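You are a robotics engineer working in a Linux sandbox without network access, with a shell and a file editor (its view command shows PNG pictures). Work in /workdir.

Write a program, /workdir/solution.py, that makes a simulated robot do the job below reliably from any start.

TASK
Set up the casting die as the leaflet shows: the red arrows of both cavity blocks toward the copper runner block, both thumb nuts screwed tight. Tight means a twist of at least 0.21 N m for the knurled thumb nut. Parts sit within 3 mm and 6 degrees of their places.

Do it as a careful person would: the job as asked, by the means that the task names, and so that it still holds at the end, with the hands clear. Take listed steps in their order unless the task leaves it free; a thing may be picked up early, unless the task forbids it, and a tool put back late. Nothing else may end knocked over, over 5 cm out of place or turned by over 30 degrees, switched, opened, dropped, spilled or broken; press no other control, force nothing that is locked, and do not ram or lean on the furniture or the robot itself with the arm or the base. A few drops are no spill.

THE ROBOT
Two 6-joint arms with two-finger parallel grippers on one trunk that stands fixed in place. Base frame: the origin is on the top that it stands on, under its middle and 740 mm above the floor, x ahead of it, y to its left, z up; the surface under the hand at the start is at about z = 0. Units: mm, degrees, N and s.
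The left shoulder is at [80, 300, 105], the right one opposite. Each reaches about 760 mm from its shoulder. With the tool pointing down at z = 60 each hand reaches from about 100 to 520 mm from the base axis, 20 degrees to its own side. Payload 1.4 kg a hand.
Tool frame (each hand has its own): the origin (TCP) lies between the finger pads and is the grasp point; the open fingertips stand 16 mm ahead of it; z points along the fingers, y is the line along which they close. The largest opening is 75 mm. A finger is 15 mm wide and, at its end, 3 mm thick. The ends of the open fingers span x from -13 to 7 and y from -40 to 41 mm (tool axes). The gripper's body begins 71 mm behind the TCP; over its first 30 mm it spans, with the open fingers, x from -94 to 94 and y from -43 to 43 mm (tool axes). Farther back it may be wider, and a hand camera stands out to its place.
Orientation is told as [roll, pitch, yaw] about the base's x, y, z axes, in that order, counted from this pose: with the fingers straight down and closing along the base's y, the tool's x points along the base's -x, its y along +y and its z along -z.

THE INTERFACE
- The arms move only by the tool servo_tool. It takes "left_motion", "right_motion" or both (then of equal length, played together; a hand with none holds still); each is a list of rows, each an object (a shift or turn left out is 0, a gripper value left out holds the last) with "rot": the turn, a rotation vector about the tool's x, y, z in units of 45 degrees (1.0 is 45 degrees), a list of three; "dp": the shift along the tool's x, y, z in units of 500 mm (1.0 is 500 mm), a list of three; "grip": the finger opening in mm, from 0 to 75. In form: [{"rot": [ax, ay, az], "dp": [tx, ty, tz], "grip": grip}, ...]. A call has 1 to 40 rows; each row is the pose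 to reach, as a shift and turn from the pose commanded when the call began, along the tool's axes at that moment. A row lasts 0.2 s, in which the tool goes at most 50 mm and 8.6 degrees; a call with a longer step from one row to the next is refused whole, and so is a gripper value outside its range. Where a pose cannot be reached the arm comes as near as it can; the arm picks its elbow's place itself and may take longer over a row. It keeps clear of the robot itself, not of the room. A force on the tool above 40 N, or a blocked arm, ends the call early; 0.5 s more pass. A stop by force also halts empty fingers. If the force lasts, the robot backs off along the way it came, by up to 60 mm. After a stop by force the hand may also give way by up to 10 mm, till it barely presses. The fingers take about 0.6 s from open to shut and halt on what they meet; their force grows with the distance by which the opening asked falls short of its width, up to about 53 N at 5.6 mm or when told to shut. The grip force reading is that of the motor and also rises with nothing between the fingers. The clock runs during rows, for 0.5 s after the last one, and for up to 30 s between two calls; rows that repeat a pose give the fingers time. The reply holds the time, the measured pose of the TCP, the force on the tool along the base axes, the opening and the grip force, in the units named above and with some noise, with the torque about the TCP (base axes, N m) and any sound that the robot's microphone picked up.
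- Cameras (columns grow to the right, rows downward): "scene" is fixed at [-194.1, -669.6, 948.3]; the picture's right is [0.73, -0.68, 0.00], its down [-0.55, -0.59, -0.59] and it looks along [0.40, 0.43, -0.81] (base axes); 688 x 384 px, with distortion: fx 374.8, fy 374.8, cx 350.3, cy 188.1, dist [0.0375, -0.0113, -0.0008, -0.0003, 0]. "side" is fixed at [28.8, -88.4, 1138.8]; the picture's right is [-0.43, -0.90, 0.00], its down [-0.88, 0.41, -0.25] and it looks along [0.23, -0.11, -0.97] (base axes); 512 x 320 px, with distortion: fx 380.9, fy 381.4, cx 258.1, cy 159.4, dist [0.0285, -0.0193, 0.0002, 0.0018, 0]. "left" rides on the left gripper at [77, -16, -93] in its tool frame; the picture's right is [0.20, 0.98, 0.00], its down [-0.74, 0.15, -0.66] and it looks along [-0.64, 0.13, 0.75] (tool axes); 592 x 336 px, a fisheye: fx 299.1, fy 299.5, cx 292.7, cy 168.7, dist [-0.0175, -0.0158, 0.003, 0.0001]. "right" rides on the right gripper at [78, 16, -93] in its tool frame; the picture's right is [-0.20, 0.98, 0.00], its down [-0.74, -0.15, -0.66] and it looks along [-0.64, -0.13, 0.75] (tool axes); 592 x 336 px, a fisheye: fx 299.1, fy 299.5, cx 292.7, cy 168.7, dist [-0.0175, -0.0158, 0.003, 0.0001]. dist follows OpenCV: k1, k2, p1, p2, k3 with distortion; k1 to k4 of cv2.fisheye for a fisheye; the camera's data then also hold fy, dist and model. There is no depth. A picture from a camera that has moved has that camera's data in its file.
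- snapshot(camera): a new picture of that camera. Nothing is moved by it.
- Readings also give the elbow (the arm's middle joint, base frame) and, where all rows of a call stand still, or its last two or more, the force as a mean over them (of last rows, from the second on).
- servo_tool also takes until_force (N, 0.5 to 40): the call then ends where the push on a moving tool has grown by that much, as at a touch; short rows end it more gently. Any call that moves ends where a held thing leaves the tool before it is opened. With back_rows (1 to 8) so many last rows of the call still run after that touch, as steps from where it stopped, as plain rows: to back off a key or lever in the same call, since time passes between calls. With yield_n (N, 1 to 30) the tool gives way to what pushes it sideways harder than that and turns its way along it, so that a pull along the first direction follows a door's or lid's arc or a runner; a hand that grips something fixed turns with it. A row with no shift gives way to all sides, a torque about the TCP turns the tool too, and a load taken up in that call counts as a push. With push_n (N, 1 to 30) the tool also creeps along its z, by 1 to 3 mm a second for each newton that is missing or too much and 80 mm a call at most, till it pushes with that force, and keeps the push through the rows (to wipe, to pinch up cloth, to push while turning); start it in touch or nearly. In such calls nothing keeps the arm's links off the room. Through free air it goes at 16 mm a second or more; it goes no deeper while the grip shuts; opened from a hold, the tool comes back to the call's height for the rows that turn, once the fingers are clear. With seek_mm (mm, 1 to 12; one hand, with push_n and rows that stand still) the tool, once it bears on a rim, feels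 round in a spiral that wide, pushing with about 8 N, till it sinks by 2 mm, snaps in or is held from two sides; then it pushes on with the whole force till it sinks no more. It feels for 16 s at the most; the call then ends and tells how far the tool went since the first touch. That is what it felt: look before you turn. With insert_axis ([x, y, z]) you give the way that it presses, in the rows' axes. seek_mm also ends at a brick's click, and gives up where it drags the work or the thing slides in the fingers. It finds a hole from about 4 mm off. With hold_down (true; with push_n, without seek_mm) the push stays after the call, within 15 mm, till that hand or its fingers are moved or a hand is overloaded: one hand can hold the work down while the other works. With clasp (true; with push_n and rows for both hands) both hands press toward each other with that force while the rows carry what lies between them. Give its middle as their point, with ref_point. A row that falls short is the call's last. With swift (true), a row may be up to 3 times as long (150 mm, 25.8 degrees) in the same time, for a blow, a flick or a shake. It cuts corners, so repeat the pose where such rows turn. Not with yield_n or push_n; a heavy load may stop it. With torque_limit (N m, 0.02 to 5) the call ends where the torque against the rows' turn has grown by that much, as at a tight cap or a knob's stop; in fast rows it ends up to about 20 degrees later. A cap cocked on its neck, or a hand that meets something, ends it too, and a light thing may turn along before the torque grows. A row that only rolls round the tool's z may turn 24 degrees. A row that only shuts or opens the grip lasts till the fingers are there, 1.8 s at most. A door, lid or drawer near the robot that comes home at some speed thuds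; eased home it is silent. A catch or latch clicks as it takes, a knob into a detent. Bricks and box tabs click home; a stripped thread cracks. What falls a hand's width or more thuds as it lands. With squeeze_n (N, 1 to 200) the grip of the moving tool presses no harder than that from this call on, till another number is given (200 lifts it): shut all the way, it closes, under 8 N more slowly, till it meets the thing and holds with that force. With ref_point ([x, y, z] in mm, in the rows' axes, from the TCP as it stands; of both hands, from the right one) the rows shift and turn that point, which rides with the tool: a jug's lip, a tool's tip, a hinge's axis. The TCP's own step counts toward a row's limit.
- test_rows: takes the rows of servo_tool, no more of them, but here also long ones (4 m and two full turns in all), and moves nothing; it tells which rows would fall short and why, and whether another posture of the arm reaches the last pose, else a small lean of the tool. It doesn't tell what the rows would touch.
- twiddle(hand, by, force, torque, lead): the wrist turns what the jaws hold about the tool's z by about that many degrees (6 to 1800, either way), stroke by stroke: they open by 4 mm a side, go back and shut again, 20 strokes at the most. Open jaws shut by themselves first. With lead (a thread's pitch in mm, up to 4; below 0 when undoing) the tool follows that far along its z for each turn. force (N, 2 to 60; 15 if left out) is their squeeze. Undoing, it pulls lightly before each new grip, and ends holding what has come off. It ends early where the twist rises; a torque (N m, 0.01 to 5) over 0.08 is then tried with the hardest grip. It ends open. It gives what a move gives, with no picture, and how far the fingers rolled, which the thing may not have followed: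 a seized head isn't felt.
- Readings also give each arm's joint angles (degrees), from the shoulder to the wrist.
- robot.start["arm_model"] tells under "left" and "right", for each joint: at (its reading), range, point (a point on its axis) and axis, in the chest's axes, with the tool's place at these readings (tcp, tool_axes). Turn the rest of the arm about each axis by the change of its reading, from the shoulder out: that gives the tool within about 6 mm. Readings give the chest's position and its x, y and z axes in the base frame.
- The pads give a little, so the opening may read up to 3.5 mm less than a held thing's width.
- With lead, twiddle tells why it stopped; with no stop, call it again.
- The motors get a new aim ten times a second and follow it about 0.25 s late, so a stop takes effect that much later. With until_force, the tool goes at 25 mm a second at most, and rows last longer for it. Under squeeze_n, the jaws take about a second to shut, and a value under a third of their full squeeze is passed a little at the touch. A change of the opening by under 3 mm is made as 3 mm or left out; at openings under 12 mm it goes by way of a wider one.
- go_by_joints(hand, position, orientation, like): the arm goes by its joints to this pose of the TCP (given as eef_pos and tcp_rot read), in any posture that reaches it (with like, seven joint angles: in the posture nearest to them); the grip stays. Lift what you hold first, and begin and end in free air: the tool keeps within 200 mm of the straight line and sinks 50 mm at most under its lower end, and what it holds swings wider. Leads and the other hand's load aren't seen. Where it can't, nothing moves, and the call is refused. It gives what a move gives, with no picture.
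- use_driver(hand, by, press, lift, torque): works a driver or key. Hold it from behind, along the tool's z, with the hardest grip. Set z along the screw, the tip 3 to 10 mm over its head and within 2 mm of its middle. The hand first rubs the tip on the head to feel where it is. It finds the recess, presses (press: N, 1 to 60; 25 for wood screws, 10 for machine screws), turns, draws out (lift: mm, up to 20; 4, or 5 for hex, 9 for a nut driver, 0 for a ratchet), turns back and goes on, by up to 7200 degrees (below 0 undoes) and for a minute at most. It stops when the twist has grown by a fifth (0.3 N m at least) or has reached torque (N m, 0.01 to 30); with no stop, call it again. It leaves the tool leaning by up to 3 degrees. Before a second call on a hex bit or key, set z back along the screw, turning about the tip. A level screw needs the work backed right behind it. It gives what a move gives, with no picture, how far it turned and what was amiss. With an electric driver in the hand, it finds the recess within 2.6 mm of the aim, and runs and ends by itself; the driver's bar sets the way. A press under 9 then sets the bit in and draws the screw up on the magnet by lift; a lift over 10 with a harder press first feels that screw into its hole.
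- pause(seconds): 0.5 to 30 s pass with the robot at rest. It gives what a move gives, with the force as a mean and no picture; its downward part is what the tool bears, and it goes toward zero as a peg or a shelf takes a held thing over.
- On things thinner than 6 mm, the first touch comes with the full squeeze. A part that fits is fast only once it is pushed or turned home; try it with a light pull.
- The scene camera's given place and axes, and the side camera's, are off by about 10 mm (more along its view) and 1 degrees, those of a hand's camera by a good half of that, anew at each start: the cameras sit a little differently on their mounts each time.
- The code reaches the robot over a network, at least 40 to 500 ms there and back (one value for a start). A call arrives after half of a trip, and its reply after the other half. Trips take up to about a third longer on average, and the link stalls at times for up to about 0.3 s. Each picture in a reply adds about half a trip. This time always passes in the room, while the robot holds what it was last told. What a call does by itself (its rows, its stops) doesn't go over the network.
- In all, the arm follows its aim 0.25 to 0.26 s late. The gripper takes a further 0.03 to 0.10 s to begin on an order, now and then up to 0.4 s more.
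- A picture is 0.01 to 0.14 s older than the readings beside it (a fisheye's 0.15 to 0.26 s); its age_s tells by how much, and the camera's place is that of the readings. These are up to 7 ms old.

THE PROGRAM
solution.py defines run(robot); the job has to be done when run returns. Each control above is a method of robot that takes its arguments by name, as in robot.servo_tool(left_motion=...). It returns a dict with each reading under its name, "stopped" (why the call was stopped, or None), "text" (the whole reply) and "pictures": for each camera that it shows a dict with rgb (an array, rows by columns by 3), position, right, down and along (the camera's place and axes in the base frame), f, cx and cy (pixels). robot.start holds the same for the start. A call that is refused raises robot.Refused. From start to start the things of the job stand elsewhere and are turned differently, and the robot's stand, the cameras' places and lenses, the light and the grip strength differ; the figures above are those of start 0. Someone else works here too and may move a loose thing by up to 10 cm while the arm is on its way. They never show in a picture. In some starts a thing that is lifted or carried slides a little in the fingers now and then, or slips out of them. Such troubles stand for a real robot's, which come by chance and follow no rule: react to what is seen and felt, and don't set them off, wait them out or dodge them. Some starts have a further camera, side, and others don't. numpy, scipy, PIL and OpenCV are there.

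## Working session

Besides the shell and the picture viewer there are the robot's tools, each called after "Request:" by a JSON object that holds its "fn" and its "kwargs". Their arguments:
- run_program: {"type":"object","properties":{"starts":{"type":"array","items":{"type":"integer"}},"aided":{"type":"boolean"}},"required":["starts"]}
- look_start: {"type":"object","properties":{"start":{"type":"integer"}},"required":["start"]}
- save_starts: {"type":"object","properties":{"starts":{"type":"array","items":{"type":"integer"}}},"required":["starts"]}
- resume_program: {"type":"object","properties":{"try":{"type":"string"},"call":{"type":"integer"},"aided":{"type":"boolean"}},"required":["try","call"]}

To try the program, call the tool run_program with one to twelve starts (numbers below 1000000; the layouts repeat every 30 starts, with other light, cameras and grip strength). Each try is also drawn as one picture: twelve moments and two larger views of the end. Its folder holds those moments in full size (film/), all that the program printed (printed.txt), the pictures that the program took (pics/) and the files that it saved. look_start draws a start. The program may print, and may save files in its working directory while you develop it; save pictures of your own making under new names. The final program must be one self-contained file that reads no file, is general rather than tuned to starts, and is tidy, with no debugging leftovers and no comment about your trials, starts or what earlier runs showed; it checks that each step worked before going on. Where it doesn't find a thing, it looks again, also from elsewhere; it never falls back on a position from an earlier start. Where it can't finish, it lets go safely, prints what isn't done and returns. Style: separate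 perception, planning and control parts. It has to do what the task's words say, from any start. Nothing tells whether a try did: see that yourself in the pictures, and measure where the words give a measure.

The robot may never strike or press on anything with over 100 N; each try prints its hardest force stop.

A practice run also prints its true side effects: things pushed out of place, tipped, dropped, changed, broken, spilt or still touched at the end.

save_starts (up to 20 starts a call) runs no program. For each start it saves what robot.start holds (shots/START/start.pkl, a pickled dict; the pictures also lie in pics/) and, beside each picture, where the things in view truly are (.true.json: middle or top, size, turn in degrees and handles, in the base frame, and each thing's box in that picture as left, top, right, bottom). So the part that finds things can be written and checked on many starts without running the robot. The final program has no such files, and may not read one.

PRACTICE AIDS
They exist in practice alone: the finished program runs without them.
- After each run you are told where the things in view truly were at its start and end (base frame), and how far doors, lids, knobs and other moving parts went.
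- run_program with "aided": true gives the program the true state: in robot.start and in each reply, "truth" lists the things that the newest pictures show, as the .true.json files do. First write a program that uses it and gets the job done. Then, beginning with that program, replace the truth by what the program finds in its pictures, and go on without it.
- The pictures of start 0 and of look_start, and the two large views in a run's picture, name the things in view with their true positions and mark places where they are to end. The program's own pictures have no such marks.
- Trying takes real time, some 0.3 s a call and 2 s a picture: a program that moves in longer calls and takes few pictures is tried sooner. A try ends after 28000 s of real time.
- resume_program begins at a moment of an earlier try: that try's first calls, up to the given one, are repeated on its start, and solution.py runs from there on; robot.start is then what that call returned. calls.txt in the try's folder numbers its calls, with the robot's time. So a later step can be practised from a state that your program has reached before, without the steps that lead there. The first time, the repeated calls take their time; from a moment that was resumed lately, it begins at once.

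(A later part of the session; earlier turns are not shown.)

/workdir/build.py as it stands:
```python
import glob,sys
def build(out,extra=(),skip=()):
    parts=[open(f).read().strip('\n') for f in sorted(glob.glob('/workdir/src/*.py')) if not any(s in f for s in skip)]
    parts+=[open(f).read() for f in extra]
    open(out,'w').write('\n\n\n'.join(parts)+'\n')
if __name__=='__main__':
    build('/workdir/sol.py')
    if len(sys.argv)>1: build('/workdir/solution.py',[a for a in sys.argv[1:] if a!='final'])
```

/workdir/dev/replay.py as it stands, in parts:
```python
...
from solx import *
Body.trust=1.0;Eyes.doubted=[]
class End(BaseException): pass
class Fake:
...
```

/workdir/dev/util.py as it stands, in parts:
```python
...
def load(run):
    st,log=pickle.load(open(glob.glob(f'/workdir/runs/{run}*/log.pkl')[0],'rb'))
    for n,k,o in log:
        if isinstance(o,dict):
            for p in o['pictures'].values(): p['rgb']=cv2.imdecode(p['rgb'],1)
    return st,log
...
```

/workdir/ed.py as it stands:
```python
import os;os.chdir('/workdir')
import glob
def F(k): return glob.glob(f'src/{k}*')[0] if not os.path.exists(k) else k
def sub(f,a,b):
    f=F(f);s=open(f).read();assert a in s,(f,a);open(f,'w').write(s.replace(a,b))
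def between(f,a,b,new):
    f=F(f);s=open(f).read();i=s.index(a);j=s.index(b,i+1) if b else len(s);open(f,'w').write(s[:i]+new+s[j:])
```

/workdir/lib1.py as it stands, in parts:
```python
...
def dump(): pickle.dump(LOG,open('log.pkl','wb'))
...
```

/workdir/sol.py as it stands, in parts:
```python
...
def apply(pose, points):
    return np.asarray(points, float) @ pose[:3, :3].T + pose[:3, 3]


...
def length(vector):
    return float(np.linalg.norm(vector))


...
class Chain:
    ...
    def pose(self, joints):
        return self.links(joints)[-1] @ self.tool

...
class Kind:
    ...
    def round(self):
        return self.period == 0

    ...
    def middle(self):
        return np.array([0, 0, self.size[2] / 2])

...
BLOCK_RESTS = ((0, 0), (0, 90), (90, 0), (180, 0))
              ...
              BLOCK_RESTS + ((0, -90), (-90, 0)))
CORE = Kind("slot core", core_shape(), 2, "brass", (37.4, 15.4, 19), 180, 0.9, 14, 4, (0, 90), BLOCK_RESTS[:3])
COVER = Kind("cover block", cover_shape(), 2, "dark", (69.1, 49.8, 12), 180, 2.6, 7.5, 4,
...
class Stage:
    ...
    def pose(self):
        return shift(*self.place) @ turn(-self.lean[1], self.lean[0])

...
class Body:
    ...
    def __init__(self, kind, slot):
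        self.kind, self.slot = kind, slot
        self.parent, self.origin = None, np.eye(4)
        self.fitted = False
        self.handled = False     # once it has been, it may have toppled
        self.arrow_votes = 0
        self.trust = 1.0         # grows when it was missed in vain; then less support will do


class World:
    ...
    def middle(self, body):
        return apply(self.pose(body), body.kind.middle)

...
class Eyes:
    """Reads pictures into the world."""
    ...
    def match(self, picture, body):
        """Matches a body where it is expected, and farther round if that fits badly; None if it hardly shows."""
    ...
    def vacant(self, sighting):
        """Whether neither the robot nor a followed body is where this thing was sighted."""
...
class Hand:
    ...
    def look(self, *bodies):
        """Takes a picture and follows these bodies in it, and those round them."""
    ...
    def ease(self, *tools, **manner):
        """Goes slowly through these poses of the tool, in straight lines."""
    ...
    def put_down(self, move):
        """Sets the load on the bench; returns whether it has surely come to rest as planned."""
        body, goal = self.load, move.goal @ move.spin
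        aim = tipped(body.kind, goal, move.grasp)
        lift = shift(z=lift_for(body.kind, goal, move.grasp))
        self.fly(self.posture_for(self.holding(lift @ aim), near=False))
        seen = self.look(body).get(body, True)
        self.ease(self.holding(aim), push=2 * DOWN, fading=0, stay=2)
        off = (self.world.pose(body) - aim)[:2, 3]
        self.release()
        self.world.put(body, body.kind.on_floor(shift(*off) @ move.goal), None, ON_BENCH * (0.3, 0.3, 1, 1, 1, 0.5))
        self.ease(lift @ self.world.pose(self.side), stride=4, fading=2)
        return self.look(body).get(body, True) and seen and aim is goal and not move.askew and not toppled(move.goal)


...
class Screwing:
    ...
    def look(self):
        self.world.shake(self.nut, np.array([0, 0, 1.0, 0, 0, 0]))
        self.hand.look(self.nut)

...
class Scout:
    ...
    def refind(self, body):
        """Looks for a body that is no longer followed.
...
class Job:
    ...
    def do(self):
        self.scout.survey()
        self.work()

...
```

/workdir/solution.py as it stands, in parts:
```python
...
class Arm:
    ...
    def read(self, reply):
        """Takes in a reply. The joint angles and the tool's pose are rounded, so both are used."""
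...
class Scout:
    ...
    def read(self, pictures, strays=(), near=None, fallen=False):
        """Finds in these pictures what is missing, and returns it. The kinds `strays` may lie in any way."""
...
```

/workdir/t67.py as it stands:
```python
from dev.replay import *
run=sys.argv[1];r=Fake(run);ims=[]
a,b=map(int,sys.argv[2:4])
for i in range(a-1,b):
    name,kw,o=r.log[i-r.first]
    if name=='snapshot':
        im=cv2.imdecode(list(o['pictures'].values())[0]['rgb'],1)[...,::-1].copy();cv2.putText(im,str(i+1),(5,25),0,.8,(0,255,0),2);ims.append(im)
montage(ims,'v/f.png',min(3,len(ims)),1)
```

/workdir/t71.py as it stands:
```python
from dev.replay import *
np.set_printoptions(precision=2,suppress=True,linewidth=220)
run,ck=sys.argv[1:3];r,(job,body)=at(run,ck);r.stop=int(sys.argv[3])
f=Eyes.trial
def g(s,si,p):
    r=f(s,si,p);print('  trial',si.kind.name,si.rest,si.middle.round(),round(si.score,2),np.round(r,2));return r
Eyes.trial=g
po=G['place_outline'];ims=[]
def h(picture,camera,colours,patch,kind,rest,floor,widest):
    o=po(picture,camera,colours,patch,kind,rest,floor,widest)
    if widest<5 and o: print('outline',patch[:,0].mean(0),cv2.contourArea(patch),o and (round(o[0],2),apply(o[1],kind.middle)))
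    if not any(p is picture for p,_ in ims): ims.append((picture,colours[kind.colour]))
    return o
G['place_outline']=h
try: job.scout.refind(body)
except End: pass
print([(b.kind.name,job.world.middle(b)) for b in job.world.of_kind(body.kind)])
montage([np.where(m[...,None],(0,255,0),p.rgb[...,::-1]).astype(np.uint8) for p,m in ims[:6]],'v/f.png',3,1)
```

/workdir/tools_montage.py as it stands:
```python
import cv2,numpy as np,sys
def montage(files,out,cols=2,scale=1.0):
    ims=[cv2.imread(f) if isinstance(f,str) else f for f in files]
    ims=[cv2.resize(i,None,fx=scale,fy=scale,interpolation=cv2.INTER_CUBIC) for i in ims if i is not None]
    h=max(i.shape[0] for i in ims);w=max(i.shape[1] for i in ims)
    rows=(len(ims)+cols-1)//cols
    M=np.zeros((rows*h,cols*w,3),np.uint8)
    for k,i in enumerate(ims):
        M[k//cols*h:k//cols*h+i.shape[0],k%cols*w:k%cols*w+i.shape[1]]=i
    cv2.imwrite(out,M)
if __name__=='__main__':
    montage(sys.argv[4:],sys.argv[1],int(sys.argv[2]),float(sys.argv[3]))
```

```bash
cd /workdir; export OMP_NUM_THREADS=1; cat t88.py; cat t89.py | head -40; python3 - <<'E'
import pickle
s,log=pickle.load(open('runs/049_start205/log.pkl','rb'))
print(len(log))
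pickle.dump((s,log[:1400]),open('runs/049_start205/log.pkl','wb'))
E
tail -2 runs/049_start205/printed.txt; echo "cpu 0 calls 1400" >> runs/049_start205/printed.txt
```

```text
from dev.replay import *
np.set_printoptions(precision=1,suppress=True,linewidth=220)
def one(a):
    run,ck,stop,*f=a.split(':');r,(job,body)=at(run,ck);r.stop=int(stop);known=list(job.world.bodies)
    if f: body.fallen=True
    try: job.scout.refind(body)
    except End: pass
    except AssertionError as e: print('diverged')
    W=job.world
    return a,[(b.kind.name,W.middle(b),round(tilt_of(W.pose(b)))) for b in W.bodies if b not in known]
if __name__=='__main__':
    from multiprocessing import Pool
    for o in Pool(2).imap(one,sys.argv[1:]): print(*o,flush=True)
from dev.replay import *
import re
np.set_printoptions(precision=1,suppress=True,linewidth=220)
def one(a):
    f,force=a
    d=os.path.dirname(f);n=int(f.split('ck_r')[-1][:-4]);run=os.path.basename(d)
    L=[l for l in open(d+'/trace.txt') if ' READ ' in l and int(l.split()[0])>n]
    if not L: return run,n,'no read'
    stop=int(L[0].split()[0])
    try: r,(job,body)=at(run,f'r{n}')
    except Exception as e: return run,n,'old'
    r.stop=stop;known=list(job.world.bodies)
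    if force: body.fallen=True
    try: job.scout.refind(body)
    except End: pass
    except AssertionError as e: return run,n,'diverged'
    W=job.world;new=[(W.middle(b),round(tilt_of(W.pose(b)))) for b in W.bodies if b not in known]
    old=[(np.array([float(x) for x in p.split()]),int(t)) for p,t in re.findall(r"'\[([^\]]*)\]', (\d+)\)",L[0])]
    same=len(new)==len(old) and all(length(a[0]-b[0])<2.5 and abs(a[1]-b[1])<8 for a,b in zip(new,old))
    return (run,n,body.kind.name,'same') if same else (run,n,body.kind.name,'OLD',old,'NEW',new)
if __name__=='__main__':
    from multiprocessing import Pool
    fs=sorted(f for p in sys.argv[2:] for f in glob.glob(f'/workdir/runs/{p}*/ck_r*.pkl'));k=0
    for o in Pool(2).imap(one,[(f,sys.argv[1]=='f') for f in fs]):
        if o[-1]=='same': k+=1
        else: print(*o,flush=True)
    print(k,'same of',len(fs))
12023
Not done: slot core not in place, cover block not in place, cover block not in place, guide pillar not in place, guide pillar not in place, clamp plate not in place, sprue bush not in place, pouring cone not in place, thick washer not in place, thick washer not in place, thumb nut not in place, thumb nut not in place, thumb nut not tight, thumb nut not tight
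cpu 2126 calls 12023
```

```bash
cd /workdir; export OMP_NUM_THREADS=1; sed -i 's/^Body.trust=1.0;/Body.trust=1.0;Body.handled=False;/' dev/replay.py; sed -i 's/body.fallen=True/body.handled=True/' t88.py t89.py; ls runs/049_start205/ck_r* | head -5; python3 t88.py 049_start205:r825:832 049_start205:r825:832:f 049_start205:r1063:1075:f 049_start205:r1126:1133:f 049_start195:r774:782 049_start196:r2008:2015 049_start200:r820:840; cat > t92.py <<'E'
from dev.replay import *
import resource
r=Fake(sys.argv[1]);print('log',resource.getrusage(0).ru_maxrss//1024)
r.stop=int(sys.argv[2])
import time
job=Job(r)
try: job.do()
except End: pass
except AssertionError as e: print(e)
print('peak',resource.getrusage(0).ru_maxrss//1024,r.i,time.process_time())
E
python3 t92.py 049_start196 4000
```

```text
runs/049_start205/ck_r10005.pkl
runs/049_start205/ck_r10165.pkl
runs/049_start205/ck_r10325.pkl
runs/049_start205/ck_r10485.pkl
runs/049_start205/ck_r1063.pkl
049_start205:r825:832 [('slot core', array([247.5, 110.8,   9.5]), 0)]
049_start205:r825:832:f [('slot core', array([247.5, 110.7,   9.5]), 0)]
049_start205:r1063:1075:f [('slot core', array([278.5,  65.2,   7.7]), 90)]
049_start205:r1126:1133:f []
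049_start195:r774:782 [('cavity block', array([323.3,  66.8,  10. ]), 0)]
049_start196:r2008:2015 [('cover block', array([272.7,  32.4,   6. ]), 0)]
049_start200:r820:840 [('slot core', array([ -3.9, 515. ,   9.5]), 0)]
log 182
Trouble: the cover block isn't where it was
peak 420 3176 109.453719051
```

```bash
cd /workdir; export OMP_NUM_THREADS=1; sed -i 's/^f=Eyes.trial/body.handled=True;f=Eyes.trial/' t71.py; python3 t71.py 049_start205 r1126 1133 | grep -v outline | head -12;  python3 t71.py 049_start205 r825 832 | grep -v outline | head; cat src/30_picture.py
```

```text
[('slot core', array([233.63, 339.19,  37.87]))]
  trial slot core (0, 0) [248. 110.  10.] 0.49 [31.88  0.41]
  trial slot core (0, 90) [248. 111.   8.] 0.33 [-7.78  0.26]
  trial slot core (0, 90) [248. 111.   8.] 0.32 [1.34 0.31]
  trial slot core (90, 0) [241. 105.  19.] 0.16 [-27.17   0.14]
  trial slot core (90, 0) [251. 118.  19.] 0.17 [-18.23   0.19]
  trial slot core (90, 0) [241. 105.  19.] 0.13 [-19.48   0.19]
  trial slot core (90, 0) [251. 118.  19.] 0.14 [-21.99   0.17]
  trial slot core (0, 0) [248. 110.  10.] 0.49 [31.97  0.41]
  trial slot core (0, 90) [248. 110.   8.] 0.34 [-7.81  0.26]
  trial slot core (0, 90) [248. 110.   8.] 0.32 [0.89 0.3 ]
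# ======================================================================================
# Perception: pictures
# ======================================================================================


def camera_pose(data):
    return from_axes(data["position"], [data["right"], data["down"], data["along"]])


class Picture:
    """A picture of a hand's fisheye camera, with the arm's posture when it was taken."""

    def __init__(self, data, side, posture, gap):
        self.side, self.posture, self.gap = side, posture, gap
        self.focal, self.centre = np.array([data["f"], data["fy"]]), np.array([data["cx"], data["cy"]])
        self.lens = data["dist"]
        self.rgb = data["rgb"].astype(np.float32)
        self.height, self.width = self.rgb.shape[:2]
        self.light = (self.rgb / 255) ** 2.2
        self.tone = cv2.GaussianBlur(np.sqrt(self.rgb + 10) * 20, (0, 0), 0.6)
        self.rim = np.ones((self.height, self.width), np.uint8)
        cv2.circle(self.rim, tuple(self.centre.astype(int).tolist()), 298, 0, -1)
        self.rim[:3] = self.rim[-3:] = self.rim[:, :3] = self.rim[:, -3:] = 1
        self.blind = self.rim > 0
        self.shown = {}

    def bend(self, angle):
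        square = np.minimum(angle * angle, 2.2)
        return 1 + square * (self.lens[0] + square * (self.lens[1] + square * (self.lens[2] + square * self.lens[3])))

    def project(self, points):
        aside = np.hypot(points[..., 0], points[..., 1]) + 1e-9
        angle = np.arctan2(aside, points[..., 2])
        return points[..., :2] * (angle * self.bend(angle) / aside)[..., None] * self.focal + self.centre

    def rays(self, pixels):
        offsets = (np.asarray(pixels, float) - self.centre) / self.focal
        angle = bent = np.linalg.norm(offsets, axis=-1) + 1e-9
        for _ in range(6):
            angle = bent / self.bend(angle)
        return np.concatenate([offsets * (np.sin(angle) / bent)[..., None], np.cos(angle)[..., None]], axis=-1)

    def sample(self, image, pixels, method=cv2.INTER_LINEAR):
        return cv2.remap(image, pixels.astype(np.float32), None, method, borderMode=cv2.BORDER_REPLICATE)

    def lookup(self, image, pixels):
        columns, rows = np.moveaxis(np.round(pixels).astype(int), -1, 0)
        return image[rows.clip(0, self.height - 1), columns.clip(0, self.width - 1)]

    def shows(self, pixels):
        return ~self.lookup(self.blind, pixels)

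    def silhouette(self, shape, view):
        """The pixels that a shape covers."""
        mask = np.zeros_like(self.rim)
        for corners in shape.pieces:
            points = apply(view, corners)
            rays = points[:, :2] / np.maximum(points[:, 2:], 5)
            outline = points[ConvexHull(rays).vertices]
            shares = np.linspace(0, 1, 8, endpoint=False)[None, :, None]
            outline = outline[:, None] * (1 - shares) + np.roll(outline, -1, axis=0)[:, None] * shares
            cv2.fillPoly(mask, [np.round(self.project(outline.reshape(-1, 3)) * 8).astype(np.int32)], 1, shift=3)
        return mask

    def colours(self, grey):
        """Masks of the colours, told against the bench's wood; `grey` marks pixels known to be grey."""
        red, green, blue = np.moveaxis(np.log(cv2.GaussianBlur(self.rgb, (0, 0), 0.8) + 6), -1, 0)
        warmth, tint = red - blue, green - (red + blue) / 2
        neutral = np.median(warmth[grey])
        wood = ~self.blind & (np.abs(warmth - neutral - 0.35) < 0.17) & (green > 4.3)
        if wood.sum() < 500:
            wood = ~self.blind
        warmth, tint, light = (channel - np.median(channel[wood]) for channel in (warmth, tint, green))
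        cool, warm = warmth < -0.15, warmth > 0.22
        grey = cool & (warmth > -0.8)
        masks = {
            "wood": ~cool & ~warm & (np.abs(tint) < 0.04) & (light > -0.9) & (light < 0.45),
            "blue": warmth < -0.8,
            "grey": grey,
            "pale": grey & (light > -0.55),
            "dark": (cool | (light < -1.0)) & ~warm & (light < -0.3) & (warmth > -0.95),
            "brown": ~cool & (tint < -0.04) & (light < -0.3) & (warmth < 0.45),
            "copper": warm & (tint < 0.1 * warmth),
            "brass": warm & (tint > 0.1 * warmth),
            "red": (tint < -0.12) & (warmth > 0),
        }
        glint = (self.rgb[..., 0] > 225) & (light > 0.3)
        for metal in ("brass", "copper"):
            masks[metal] = grown_into(masks[metal], glint | (~cool & (tint > 0.04) & (metal == "brass")))
        return {name: mask & ~self.blind for name, mask in masks.items()}


def grown_into(mask, more):
    """The mask with those patches of `more` that touch it."""
    _, labels = cv2.connectedComponents(cv2.dilate((mask | more).astype(np.uint8), np.ones((3, 3))))
    return np.isin(labels, np.unique(labels[mask])) & (cv2.morphologyEx(
        (mask | more).astype(np.uint8), cv2.MORPH_CLOSE, np.ones((3, 3))) > 0)
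```

```bash
cd /workdir; export OMP_NUM_THREADS=1; python3 t71.py 049_start205 r1126 1133 | head -12; python3 t67.py 049_start205 1126 1139; cat t67.py | tail -3
```

```text
outline [297.66  76.04] 1365.0 (0.95, array([275.79,  65.27,   9.5 ]))
outline [297.66  76.04] 1365.0 (0.85, array([274.64,  63.78,   7.7 ]))
outline [297.66  76.04] 1365.0 (0.54, array([282.11,  66.68,  18.7 ]))
outline [294.14  79.22] 1194.5 (0.92, array([276.52,  65.88,   9.5 ]))
outline [294.14  79.22] 1194.5 (0.85, array([278.21,  66.56,   7.7 ]))
outline [294.14  79.22] 1194.5 (0.71, array([269.1 ,  71.12,  18.7 ]))
outline [285.71  79.53] 1523.5 (0.92, array([277.17,  66.2 ,   9.5 ]))
outline [285.71  79.53] 1523.5 (0.9, array([278.81,  67.72,   7.7 ]))
outline [285.71  79.53] 1523.5 (0.52, array([268.39,  68.36,  18.7 ]))
outline [297.66  76.04] 1365.0 (0.95, array([276.26,  64.63,   9.5 ]))
outline [297.66  76.04] 1365.0 (0.85, array([276.83,  64.83,   7.7 ]))
outline [297.66  76.04] 1365.0 (0.54, array([282.56,  66.05,  18.7 ]))
    if name=='snapshot':
        im=cv2.imdecode(list(o['pictures'].values())[0]['rgb'],1)[...,::-1].copy();cv2.putText(im,str(i+1),(5,25),0,.8,(0,255,0),2);ims.append(im)
montage(ims,'v/f.png',min(3,len(ims)),1)
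```

View /workdir/v/f.png

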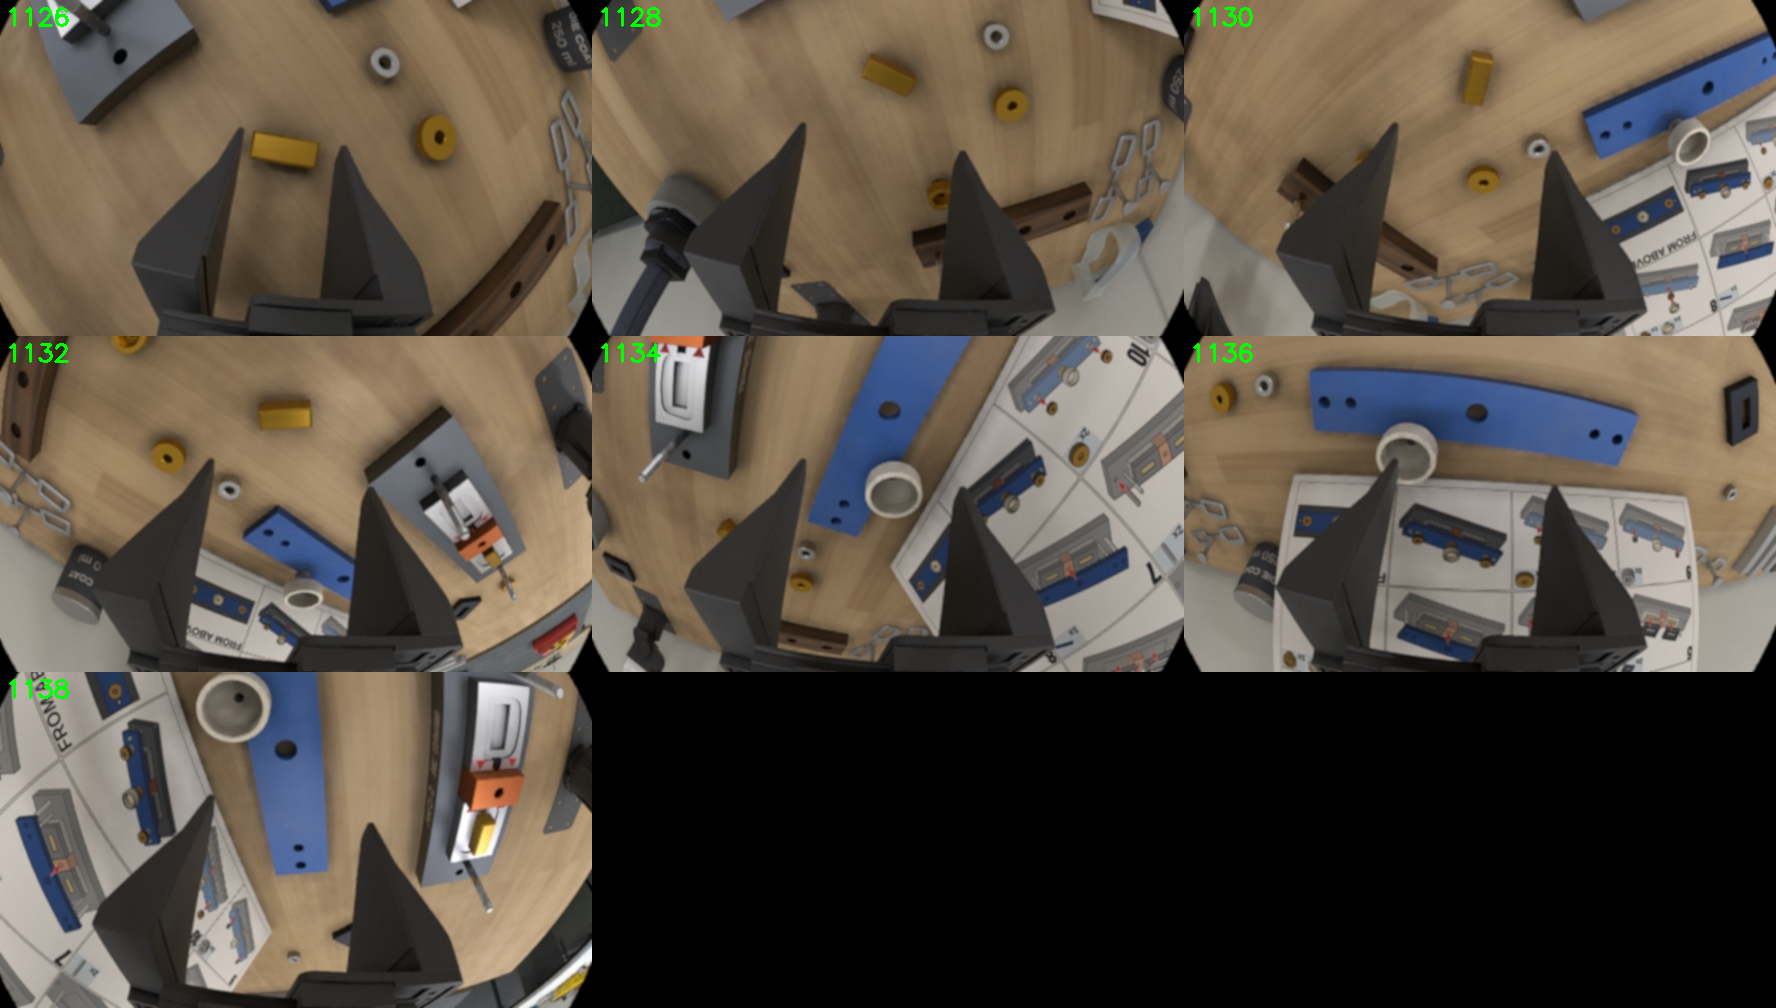

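```bash
cd /workdir; export OMP_NUM_THREADS=1; cat > t93.py <<'E'
from dev.replay import *
np.set_printoptions(precision=2,suppress=True,linewidth=220)
run,ck=sys.argv[1:3];r,(job,body)=at(run,ck);r.stop=int(sys.argv[3]);body.handled=True
f=Eyes.sight
def g(s,p,kinds,**k):
    o=f(s,p,kinds,**k)
    for x in o: print(k.keys(),x.rest,x.middle,round(x.score,2),round(x.match.support,2),s.vacant(x))
    return o
Eyes.sight=g
print(apply(body.origin,body.kind.middle),[(b.kind.name,job.world.middle(b)) for b in job.world.bodies if length(job.world.middle(b)-(276,65,9))<120])
try: job.scout.refind(body)
except End: pass
E
python3 t93.py 049_start205 r1126 1133 | head -14
```

```text
[275.94  65.44   9.5 ] [('thumb nut', array([363.47,  11.87,   7.04])), ('thick washer', array([360.48,  72.28,   5.76]))]
dict_keys(['fallen']) (0, 0) [275.79  65.27   9.5 ] 0.37 0.39 False
dict_keys(['fallen']) (0, 90) [274.64  63.78   7.7 ] 0.23 0.27 False
dict_keys(['fallen']) (0, 90) [274.64  63.78   7.7 ] 0.23 0.27 False
dict_keys(['fallen']) (90, 0) [282.11  66.68  18.7 ] 0.08 0.14 False
dict_keys(['fallen']) (90, 0) [282.11  66.68  18.7 ] 0.1 0.19 False
dict_keys(['fallen']) (0, 0) [276.52  65.88   9.5 ] 0.36 0.4 False
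dict_keys(['fallen']) (0, 90) [278.21  66.56   7.7 ] 0.22 0.26 False
dict_keys(['fallen']) (0, 90) [278.21  66.56   7.7 ] 0.21 0.25 False
dict_keys(['fallen']) (90, 0) [269.1   71.12  18.7 ] 0.18 0.25 False
dict_keys(['fallen']) (90, 0) [269.1   71.12  18.7 ] 0.17 0.25 False
dict_keys(['fallen']) (0, 0) [277.17  66.2    9.5 ] 0.41 0.44 False
dict_keys(['fallen']) (0, 90) [278.81  67.72   7.7 ] 0.29 0.33 False
dict_keys(['fallen']) (0, 90) [278.81  67.72   7.7 ] 0.31 0.35 False
```

```bash
cd /workdir; export OMP_NUM_THREADS=1; cat > e1.py <<'E'
from ed import *
sub('24',"""0.9, 14, 4, (0, 90), BLOCK_RESTS[:3])""","""0.9, 14, 4, (0, 90), BLOCK_RESTS[:3],
            least_support=0.36)""")
sub('62',"""        self.ease(lift @ self.world.pose(self.side), stride=4, fading=2)
        return self.look(body)""","""        self.ease(lift @ self.world.pose(self.side), stride=4, fading=2)
        body.trust = 1.0
        return self.look(body)""")
sub('34',"# grows when it was missed in vain; then less support will do","# grows when it was missed in vain at a place; then less support will do")
E
python3 e1.py; python3 build.py; python3 lint.py | grep -v foreign; sed -i 's/if f: body.handled=True/if f: body.handled=True;body.trust=1.0/' t88.py; python3 t88.py 049_start205:r825:832 049_start205:r825:832:f 049_start205:r1063:1075:f 049_start205:r1126:1133:f 049_start205:r1351:1358:f; time python3 t89.py f 047 048 049_start19 049_start200 | cut -c1-200
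```

```text
undefined set()
unused {'run'}
attrs never read set()
long 0 lines 3164
049_start205:r825:832 [('slot core', array([247.5, 110.5,   9.5]), 0)]
049_start205:r825:832:f [('slot core', array([247.6, 110.4,   9.5]), 0)]
049_start205:r1063:1075:f [('slot core', array([278.1,  65.5,   7.7]), 90)]
049_start205:r1126:1133:f [('slot core', array([276.7,  66. ,   9.5]), 0)]
049_start205:r1351:1358:f [('slot core', array([276.8,  68.5,   7.7]), 90)]
047_start122 1058 cavity block OLD [(array([175.7,  37.5,  20.5]), 17)] NEW [(array([183.6,  41.4,  22.2]), 16)]
047_start131 812 cover block OLD [] NEW [(array([269.4, -14.8,  41.1]), 1)]
048_start151 1024 guide pillar OLD [] NEW [(array([ 206.8, -286.2,    5. ]), 90)]
048_start151 952 guide pillar OLD [(array([ 207.9, -283.7,    0.6]), 89)] NEW [(array([ 208.5, -284.5,    5. ]), 90)]
048_start153 2277 thick washer OLD [(array([301.7, -74.8,  66. ]), 0)] NEW [(array([298.7, -77.6,  66. ]), 0)]
048_start155 2075 thumb nut OLD [(array([280. , -18.2,   6.9]), 0)] NEW [(array([281.8, -16.9,   7. ]), 180)]
048_start155 2083 thumb nut OLD [(array([280.9, -17.2,   7. ]), 0)] NEW [(array([281.6, -16.7,   7. ]), 180)]
048_start163 1855 thick washer OLD [] NEW [(array([269.1, 208.5,  65.9]), 0)]
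62 same of 70
real	2m35.457s
user	5m1.694s
sys	0m1.861s
```

```bash
cd /workdir; cat src/10_geometry.py src/20_chain.py src/26_die.py; sed -n 1,75p src/22_shapes.py
```

```text
# ======================================================================================
# Geometry
# ======================================================================================

RAD = np.pi / 180
TOOL_DOWN = np.diag([-1.0, 1.0, -1.0, 1.0])


def shift(x=0.0, y=0.0, z=0.0):
    pose = np.eye(4)
    pose[:3, 3] = x, y, z
    return pose


def turn(x=0.0, y=0.0, z=0.0):
    pose = np.eye(4)
    pose[:3, :3] = cv2.Rodrigues(np.array([x, y, z], float) * RAD)[0]
    return pose


def flat(x, y, yaw, z=0.0):
    return shift(x, y, z) @ turn(z=yaw)


def from_twist(twist):
    pose = turn(*twist[3:])
    pose[:3, 3] = twist[:3]
    return pose


def to_twist(pose):
    return np.concatenate([pose[:3, 3], Rotation.from_matrix(pose[:3, :3]).as_rotvec(degrees=True)])


def from_axes(position, axes):
    pose = shift(*position)
    pose[:3, :3] = Rotation.from_matrix(np.array(axes, float).T).as_matrix()
    return pose


def inverse(pose):
    result = np.eye(4)
    result[:3, :3] = pose[:3, :3].T
    result[:3, 3] = -pose[:3, :3].T @ pose[:3, 3]
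    return result


def apply(pose, points):
    return np.asarray(points, float) @ pose[:3, :3].T + pose[:3, 3]


def skew(v):
    return np.array([[0, -v[2], v[1]], [v[2], 0, -v[0]], [-v[1], v[0], 0]])


def adjoint(pose):
    """The matrix that tells a twist given in the frame `pose` in that frame's parent."""
    result = np.zeros((6, 6))
    result[:3, :3] = result[3:, 3:] = pose[:3, :3]
    result[:3, 3:] = skew(pose[:3, 3]) @ pose[:3, :3] * RAD
    return result


def yaw_of(pose):
    return np.arctan2(pose[1, 0], pose[0, 0]) / RAD


def tilt_of(pose):
    return np.arccos(np.clip(pose[2, 2], -1, 1)) / RAD


def wrap(angle, period=360.0):
    return (angle + period / 2) % period - period / 2


def length(vector):
    return float(np.linalg.norm(vector))


def heading(angle):
    return np.array([np.cos(angle * RAD), np.sin(angle * RAD)])


def tool_attitude(yaw, pitch):
    """The tool pointing down, then tipped about its closing line; below 0 it points ahead."""
    return turn(z=yaw) @ turn(y=pitch) @ TOOL_DOWN
# ======================================================================================
# Models: the arm
# ======================================================================================

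MOVING_JOINTS = [0, 1, 3, 4, 5, 6]


class Chain:
    """An arm's nominal kinematics."""

    def __init__(self, start, side):
        model = start["arm_model"][side]
        chest = np.array([0.0, 0.0, start["chest position"][2]])
        self.rest = np.array(model["at"])[MOVING_JOINTS]
        self.limits = np.array(model["range"])[MOVING_JOINTS]
        self.points = np.array(model["point"])[MOVING_JOINTS] + chest
        axes = np.array(model["axis"])[MOVING_JOINTS]
        self.axes = axes / np.linalg.norm(axes, axis=1, keepdims=True)
        self.tool = from_axes(model["tcp"] + chest, model["tool_axes"])
        self.foot = np.append(self.points[0, :2], 0.0)
        self.screws = np.hstack([np.cross(self.points, self.axes), self.axes])
        self.generators = np.zeros((6, 4, 4))
        for generator, screw in zip(self.generators, self.screws):
            generator[:3, :3], generator[:3, 3] = skew(screw[3:]), screw[:3]
        self.squares = self.generators @ self.generators

    def links(self, joints):
        """How far each link is displaced from where it is at the rest angles."""
        angles = ((joints - self.rest) * RAD)[:, None, None]
        steps = np.eye(4) + np.sin(angles) * self.generators + (1 - np.cos(angles)) * self.squares
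        return np.array(list(itertools.accumulate(steps, np.matmul)))

    def pose(self, joints):
        return self.links(joints)[-1] @ self.tool

    def forward(self, joints):
        """The tool's pose, and the twist that a degree of each joint gives it (base frame)."""
        links = self.links(joints)
        axes = np.einsum("jab,jb->ja", links[:, :3, :3], self.axes)
        x, y, z = (np.einsum("jab,jb->ja", links[:, :3, :3], self.points) + links[:, :3, 3]).T
        u, v, w = axes.T
        moments = np.array([y * w - z * v, z * u - x * w, x * v - y * u])
        return links[-1] @ self.tool, np.vstack([moments * RAD, axes.T])

    def spine(self, joints):
        """Points along the links from the shoulder to the wrist."""
        links = self.links(joints)
        knots = (np.einsum("jab,jb->ja", links[:, :3, :3], self.points) + links[:, :3, 3])[1:]
        return np.vstack([np.linspace(a, b, count) for a, b, count in zip(knots, knots[1:], (7, 7, 3, 2))])

    def slack(self, joints):
        """How far the joints are from their limits."""
        return min((joints - self.limits[:, 0]).min(), (self.limits[:, 1] - joints).min())

    def bearing(self, point):
        return np.arctan2(point[1] - self.foot[1], point[0] - self.foot[0]) / RAD

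    def radius(self, point):
        return length(point[:2] - self.foot[:2])

    def guess(self, target):
        bearing = self.bearing(target[:3, 3])
        roll = wrap(yaw_of(target @ turn(z=90)) - 90 - bearing)
        reach = self.radius(target[:3, 3]) - 250
        return np.array([bearing * self.axes[0, 2], 10 + reach / 5, 105 - reach / 4, 65, 90, roll * self.axes[5, 2]])

    def solve(self, target, seed=None, forward=None, margin=4.0):
        """The joint angles that bring the tool to `target`, or None."""
        joints = self.guess(target) if seed is None else np.array(seed, float)
        weights = np.array([1, 1, 1, 3, 3, 3.0])
        for _ in range(25):
            pose, twists = (forward or self.forward)(joints)
            error = to_twist(inverse(pose) @ target) * weights
            if np.abs(error).max() < 0.01:
                return joints if self.slack(joints) > margin else None
            jacobian = adjoint(inverse(pose)) @ twists * weights[:, None]
            step = np.linalg.solve(jacobian.T @ jacobian + 0.002 * np.eye(6), jacobian.T @ error)
            joints = joints + step * min(1.0, 30 / np.abs(step).max())
        return None

    def steps(self, start, end, stride=36.0):
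        """The straight way between two postures, in steps of at most `stride` and a sixth of that in degrees."""
        poses = [self.pose(joints) for joints in np.linspace(start, end, 5)]
        twists = np.array([to_twist(inverse(a) @ b) for a, b in zip(poses, poses[1:])])
        pace = 4 * max(np.linalg.norm(twists[:, :3], axis=1).max(), 6 * np.linalg.norm(twists[:, 3:], axis=1).max())
        return np.linspace(start, end, 2 + int(pace / stride))[1:]

    def polar(self, bearing, radius, height, roll=0.0, pitch=0.0):
        """A tool pose told from the arm's foot."""
        return shift(*(self.foot[:2] + radius * heading(bearing)), height) @ tool_attitude(bearing + roll, pitch)
# ======================================================================================
# Models: the die
# ======================================================================================


@dataclass
class Stage:
    """A moment of fitting a part, told in the frame of its seat."""
    place: tuple
    lean: tuple = (0, 0)         # how far its sides toward x and y are lowered, in degrees
    push: tuple = (0, 0, 0)
    stay: int = 0
    ceiling: float = np.inf      # a part that is still higher than this afterwards is caught on something

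    @property
    def pose(self):
        return shift(*self.place) @ turn(-self.lean[1], self.lean[0])

    def mapped(self, matrix, lean_share):
        return replace(self, place=(*matrix @ self.place[:2], self.place[2]), lean=lean_share * matrix @ self.lean,
                       push=(*matrix @ self.push[:2], self.push[2]))


def entry(height, lean, slide, back=2.0):
    """The fits are close and have no lead-in. So the part comes down leaning and a little short of its
    place, its low edge dips in, and it is slid on till the walls have lined it up."""
    return [Stage((*-back * np.sign(slide), height - 3.5), lean, stay=1),
            Stage((0, 0, height - 2), lean, (*slide, -2.5), 6)]


def upright(height, slide=(0, 0)):
    return [Stage((0, 0, height), (0, 0), (*slide, -2.5), 2, height + 3.5)]


def home(ceiling=1.8):
    return [Stage((0, 0, 0), (0, 0), (0, 0, -5), 4, ceiling)]


def centred():
    """The end of a loose fit, where nothing but the hand keeps the part in the middle."""
    return home(np.inf) + [Stage((0, 0, 0), (0, 0), (0, 0, -0.7), 4, 3)]


EITHER_SIDE = [np.diag([1, y]) for y in (1, -1)]
ANY_CORNER = [np.diag([x, y]) for x in (1, -1) for y in (1, -1)]
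ANY_WAY = [turn(z=angle)[:2, :2] for angle in range(0, 360, 45)]


@dataclass(eq=False)
class Seat:
    """A part's place on the bolster. Its x points toward the middle of the die."""
    kind: Kind
    x: float
    z: float
    lane: list                   # points that lead down to just over the die
    stages: list
    variants: list               # the mirrorings and turns in which the stages can be played
    body: object = None

    @property
    def pose(self):
        return flat(self.x, 0, 180 if self.x > 0 else 0, self.z)


def leaflet():
    """The steps of the leaflet after the bolster, each with the seats that it fills."""
    def pair(kind, x, *more):
        return [Seat(kind, x, *more), Seat(kind, -x, *more)]

    against_copper = [Stage((0, -2, 11), (0, 5), (1, 0, 0), 2), Stage((0, -2, 5), (0, 5), (1, 0, -1.5)),
                      Stage((0, 0, 4), (0, 5), (0.7, 2, -2.5), 6)]
    onto_stud = entry(30, (-12, 0), (1.0, 0), 2.0) + upright(24, (0.5, 0))
    return [
        [Seat(COPPER, 0, 10, [(0, 0, 40), (0, 0, 22)],
              entry(12, (8, 5), (0.5, 2)) + entry(6, (8, 1), (2, 0.5), 1.0) + upright(1, (1, 0)) + home(), ANY_CORNER)],
        pair(CAVITY, 49.5, 16, [(14, 0, 56), (-4, 0, 44), (-4, 0, 17)],
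             against_copper + upright(1) + home(), EITHER_SIDE),
        pair(CORE, 49.5, 28, [(0, 0, 38), (0, 0, 18)],
             entry(5.8, (4, 10), (1.3, 1.3), 1.5) + upright(1, (0.5, 0.5)) + home(), ANY_CORNER),
        pair(COVER, 49.5, 36, [(9, 0, 34), (0, 0, 22)],
             [Stage((-0.5, 0, 9), (-3.5, 0), (0, 0, -2), 4)] + home(), EITHER_SIDE[:1]),
        pair(PILLAR, PILLAR_X, 6, [(-10, 0, 42), (0, 0, 26)],
             entry(16, (10, 0), (1.0, 0), 2.0) + upright(10, (0.5, 0)) + home(4), ANY_WAY),
        [Seat(PLATE, 0, 48, [(0, 0, 62), (0, 0, 52)],
              entry(42, (0, -9), (0, 2), 1.5) + upright(34, (0, 0.7)) + upright(15) + home(), EITHER_SIDE)],
        [Seat(BUSH, 0, 48, [(0, 0, 45), (0, 0, 21)],
              entry(12, (8, 0), (0.7, 0), 1.0) + upright(5) + centred(), ANY_WAY)],
        [Seat(CONE, 0, 65, [(0, 0, 38), (0, 0, 17)],
              entry(7, (6, 0), (0.7, 0), 1.0) + upright(1) + centred(), ANY_WAY)],
        pair(WASHER, STUD_X, 60, [(0, 0, 50), (0, 0, 39)], onto_stud + centred(), ANY_WAY),
        pair(NUT, STUD_X, 72, [(0, 0, 38), (0, 0, 27)],
             entry(18, (-10, 0), (1.0, 0), 2.0) + upright(12) + upright(6.5), ANY_WAY),
    ]
# ======================================================================================
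# Models: the parts and the hand
# ======================================================================================


class Shape:
    """Edges to match in pictures, and convex solids that hide edges and stand in the way."""

    def __init__(self):
        self.points, self.tangents = np.zeros((0, 3)), np.zeros((0, 3))
        self.flanks = np.zeros((0, 5))
        self.solids, self.pieces = [], []
        self.corners = np.zeros((0, 3))

    def line(self, start, end, spacing=2.5):
        start, end = np.array(start, float), np.array(end, float)
        count = max(2, round(length(end - start) / spacing))
        points = start + np.outer((np.arange(count) + 0.5) / count, end - start)
        self.points = np.vstack([self.points, points])
        self.tangents = np.vstack([self.tangents, np.tile((end - start) / length(end - start), (count, 1))])

    def loop(self, corners, spacing=2.5):
        for start, end in zip(corners, corners[1:] + corners[:1]):
            self.line(start, end, spacing)

    def rectangle(self, x0, x1, half_width, z, spacing=2.5):
        self.loop([(x0, -half_width, z), (x1, -half_width, z), (x1, half_width, z), (x0, half_width, z)], spacing)

    def circle(self, radius, z, x=0.0, y=0.0):
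        angles = np.linspace(0, 2 * np.pi, max(12, round(radius * 2.5)), endpoint=False)
        cos, sin, zero = np.cos(angles), np.sin(angles), np.zeros(len(angles))
        self.points = np.vstack([self.points, np.column_stack([x + radius * cos, y + radius * sin, zero + z])])
        self.tangents = np.vstack([self.tangents, np.column_stack([-sin, cos, zero])])

    def solid(self, corners):
        self.solids.append(np.unique(ConvexHull(corners).equations.round(5), axis=0))
        self.pieces.append(np.array(corners, float))
        self.corners = np.vstack([self.corners, corners])

    def box(self, x0, x1, y0, y1, z0, z1):
        self.solid(list(itertools.product((x0, x1), (y0, y1), (z0, z1))))

    def block(self, half_length, half_width, height, spacing=2.5):
        """The twelve edges of a block."""
        self.rectangle(-half_length, half_length, half_width, height, spacing)
        self.rectangle(-half_length, half_length, half_width, 0, spacing * 1.5)
        for x, y in itertools.product((-half_length, half_length), (-half_width, half_width)):
            self.line((x, y, 0), (x, y, height), spacing)

    def frame(self, half_length, half_width, slot_length, slot_width, z0, z1):
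        """The four solid walls round a slot."""
        for side in (1, -1):
            self.box(side * slot_length, side * half_length, -half_width, half_width, z0, z1)
            self.box(-half_length, half_length, side * slot_width, side * half_width, z0, z1)

    def drum(self, radius, z0, z1, x=0.0, y=0.0, top_radius=None):
        """A solid of revolution, whose outline in a picture depends on where it is seen from."""
        top_radius = top_radius or radius
        count = max(2, round((z1 - z0) / 3))
        for share in (np.arange(count) + 0.5) / count:
            flank = (x, y, z0 + (z1 - z0) * share, radius + (top_radius - radius) * share,
                     (top_radius - radius) / (z1 - z0))
            self.flanks = np.vstack([self.flanks, flank])
        self.solid([(*(r * heading(angle) + (x, y)), z)
                    for angle in range(0, 360, 24) for r, z in ((radius, z0), (top_radius, z1))])

    def edges(self, eye):
        """Points and directions of the edges and outlines that are in sight from `eye`."""
        x, y, z, radius, slope = self.flanks.T
        toward = np.arctan2(eye[1] - y, eye[0] - x)
        aside = np.arccos(np.clip((radius + slope * (eye[2] - z)) / np.hypot(eye[0] - x, eye[1] - y), -1, 1))
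        points, tangents = [self.points], [self.tangents]
        for angle in (toward + aside, toward - aside):
            cos, sin = np.cos(angle), np.sin(angle)
            points.append(np.column_stack([x + radius * cos, y + radius * sin, z]))
```

```bash
cd /workdir; cp -r src src_050; python3 build.py final; python3 -c "import ast;ast.parse(open('solution.py').read())"; grep -nE "open\(|pickle|truth|imwrite|print\(" solution.py; wc solution.py; rm -f runs/049_start205/ck_r[0-9][0-9][0-9][0-9][0-9].pkl runs/049_start205/ck_look*
```

```text
3039:                print(f"Trouble: {caught}")
3159:            print(f"Stopped: {trouble}")
3161:        print("Not done: " + ", ".join(job.undone()))
3164:        print(f"The die is set up; the nuts took {twists} N m.")
  3164  17212 152235 solution.py
```

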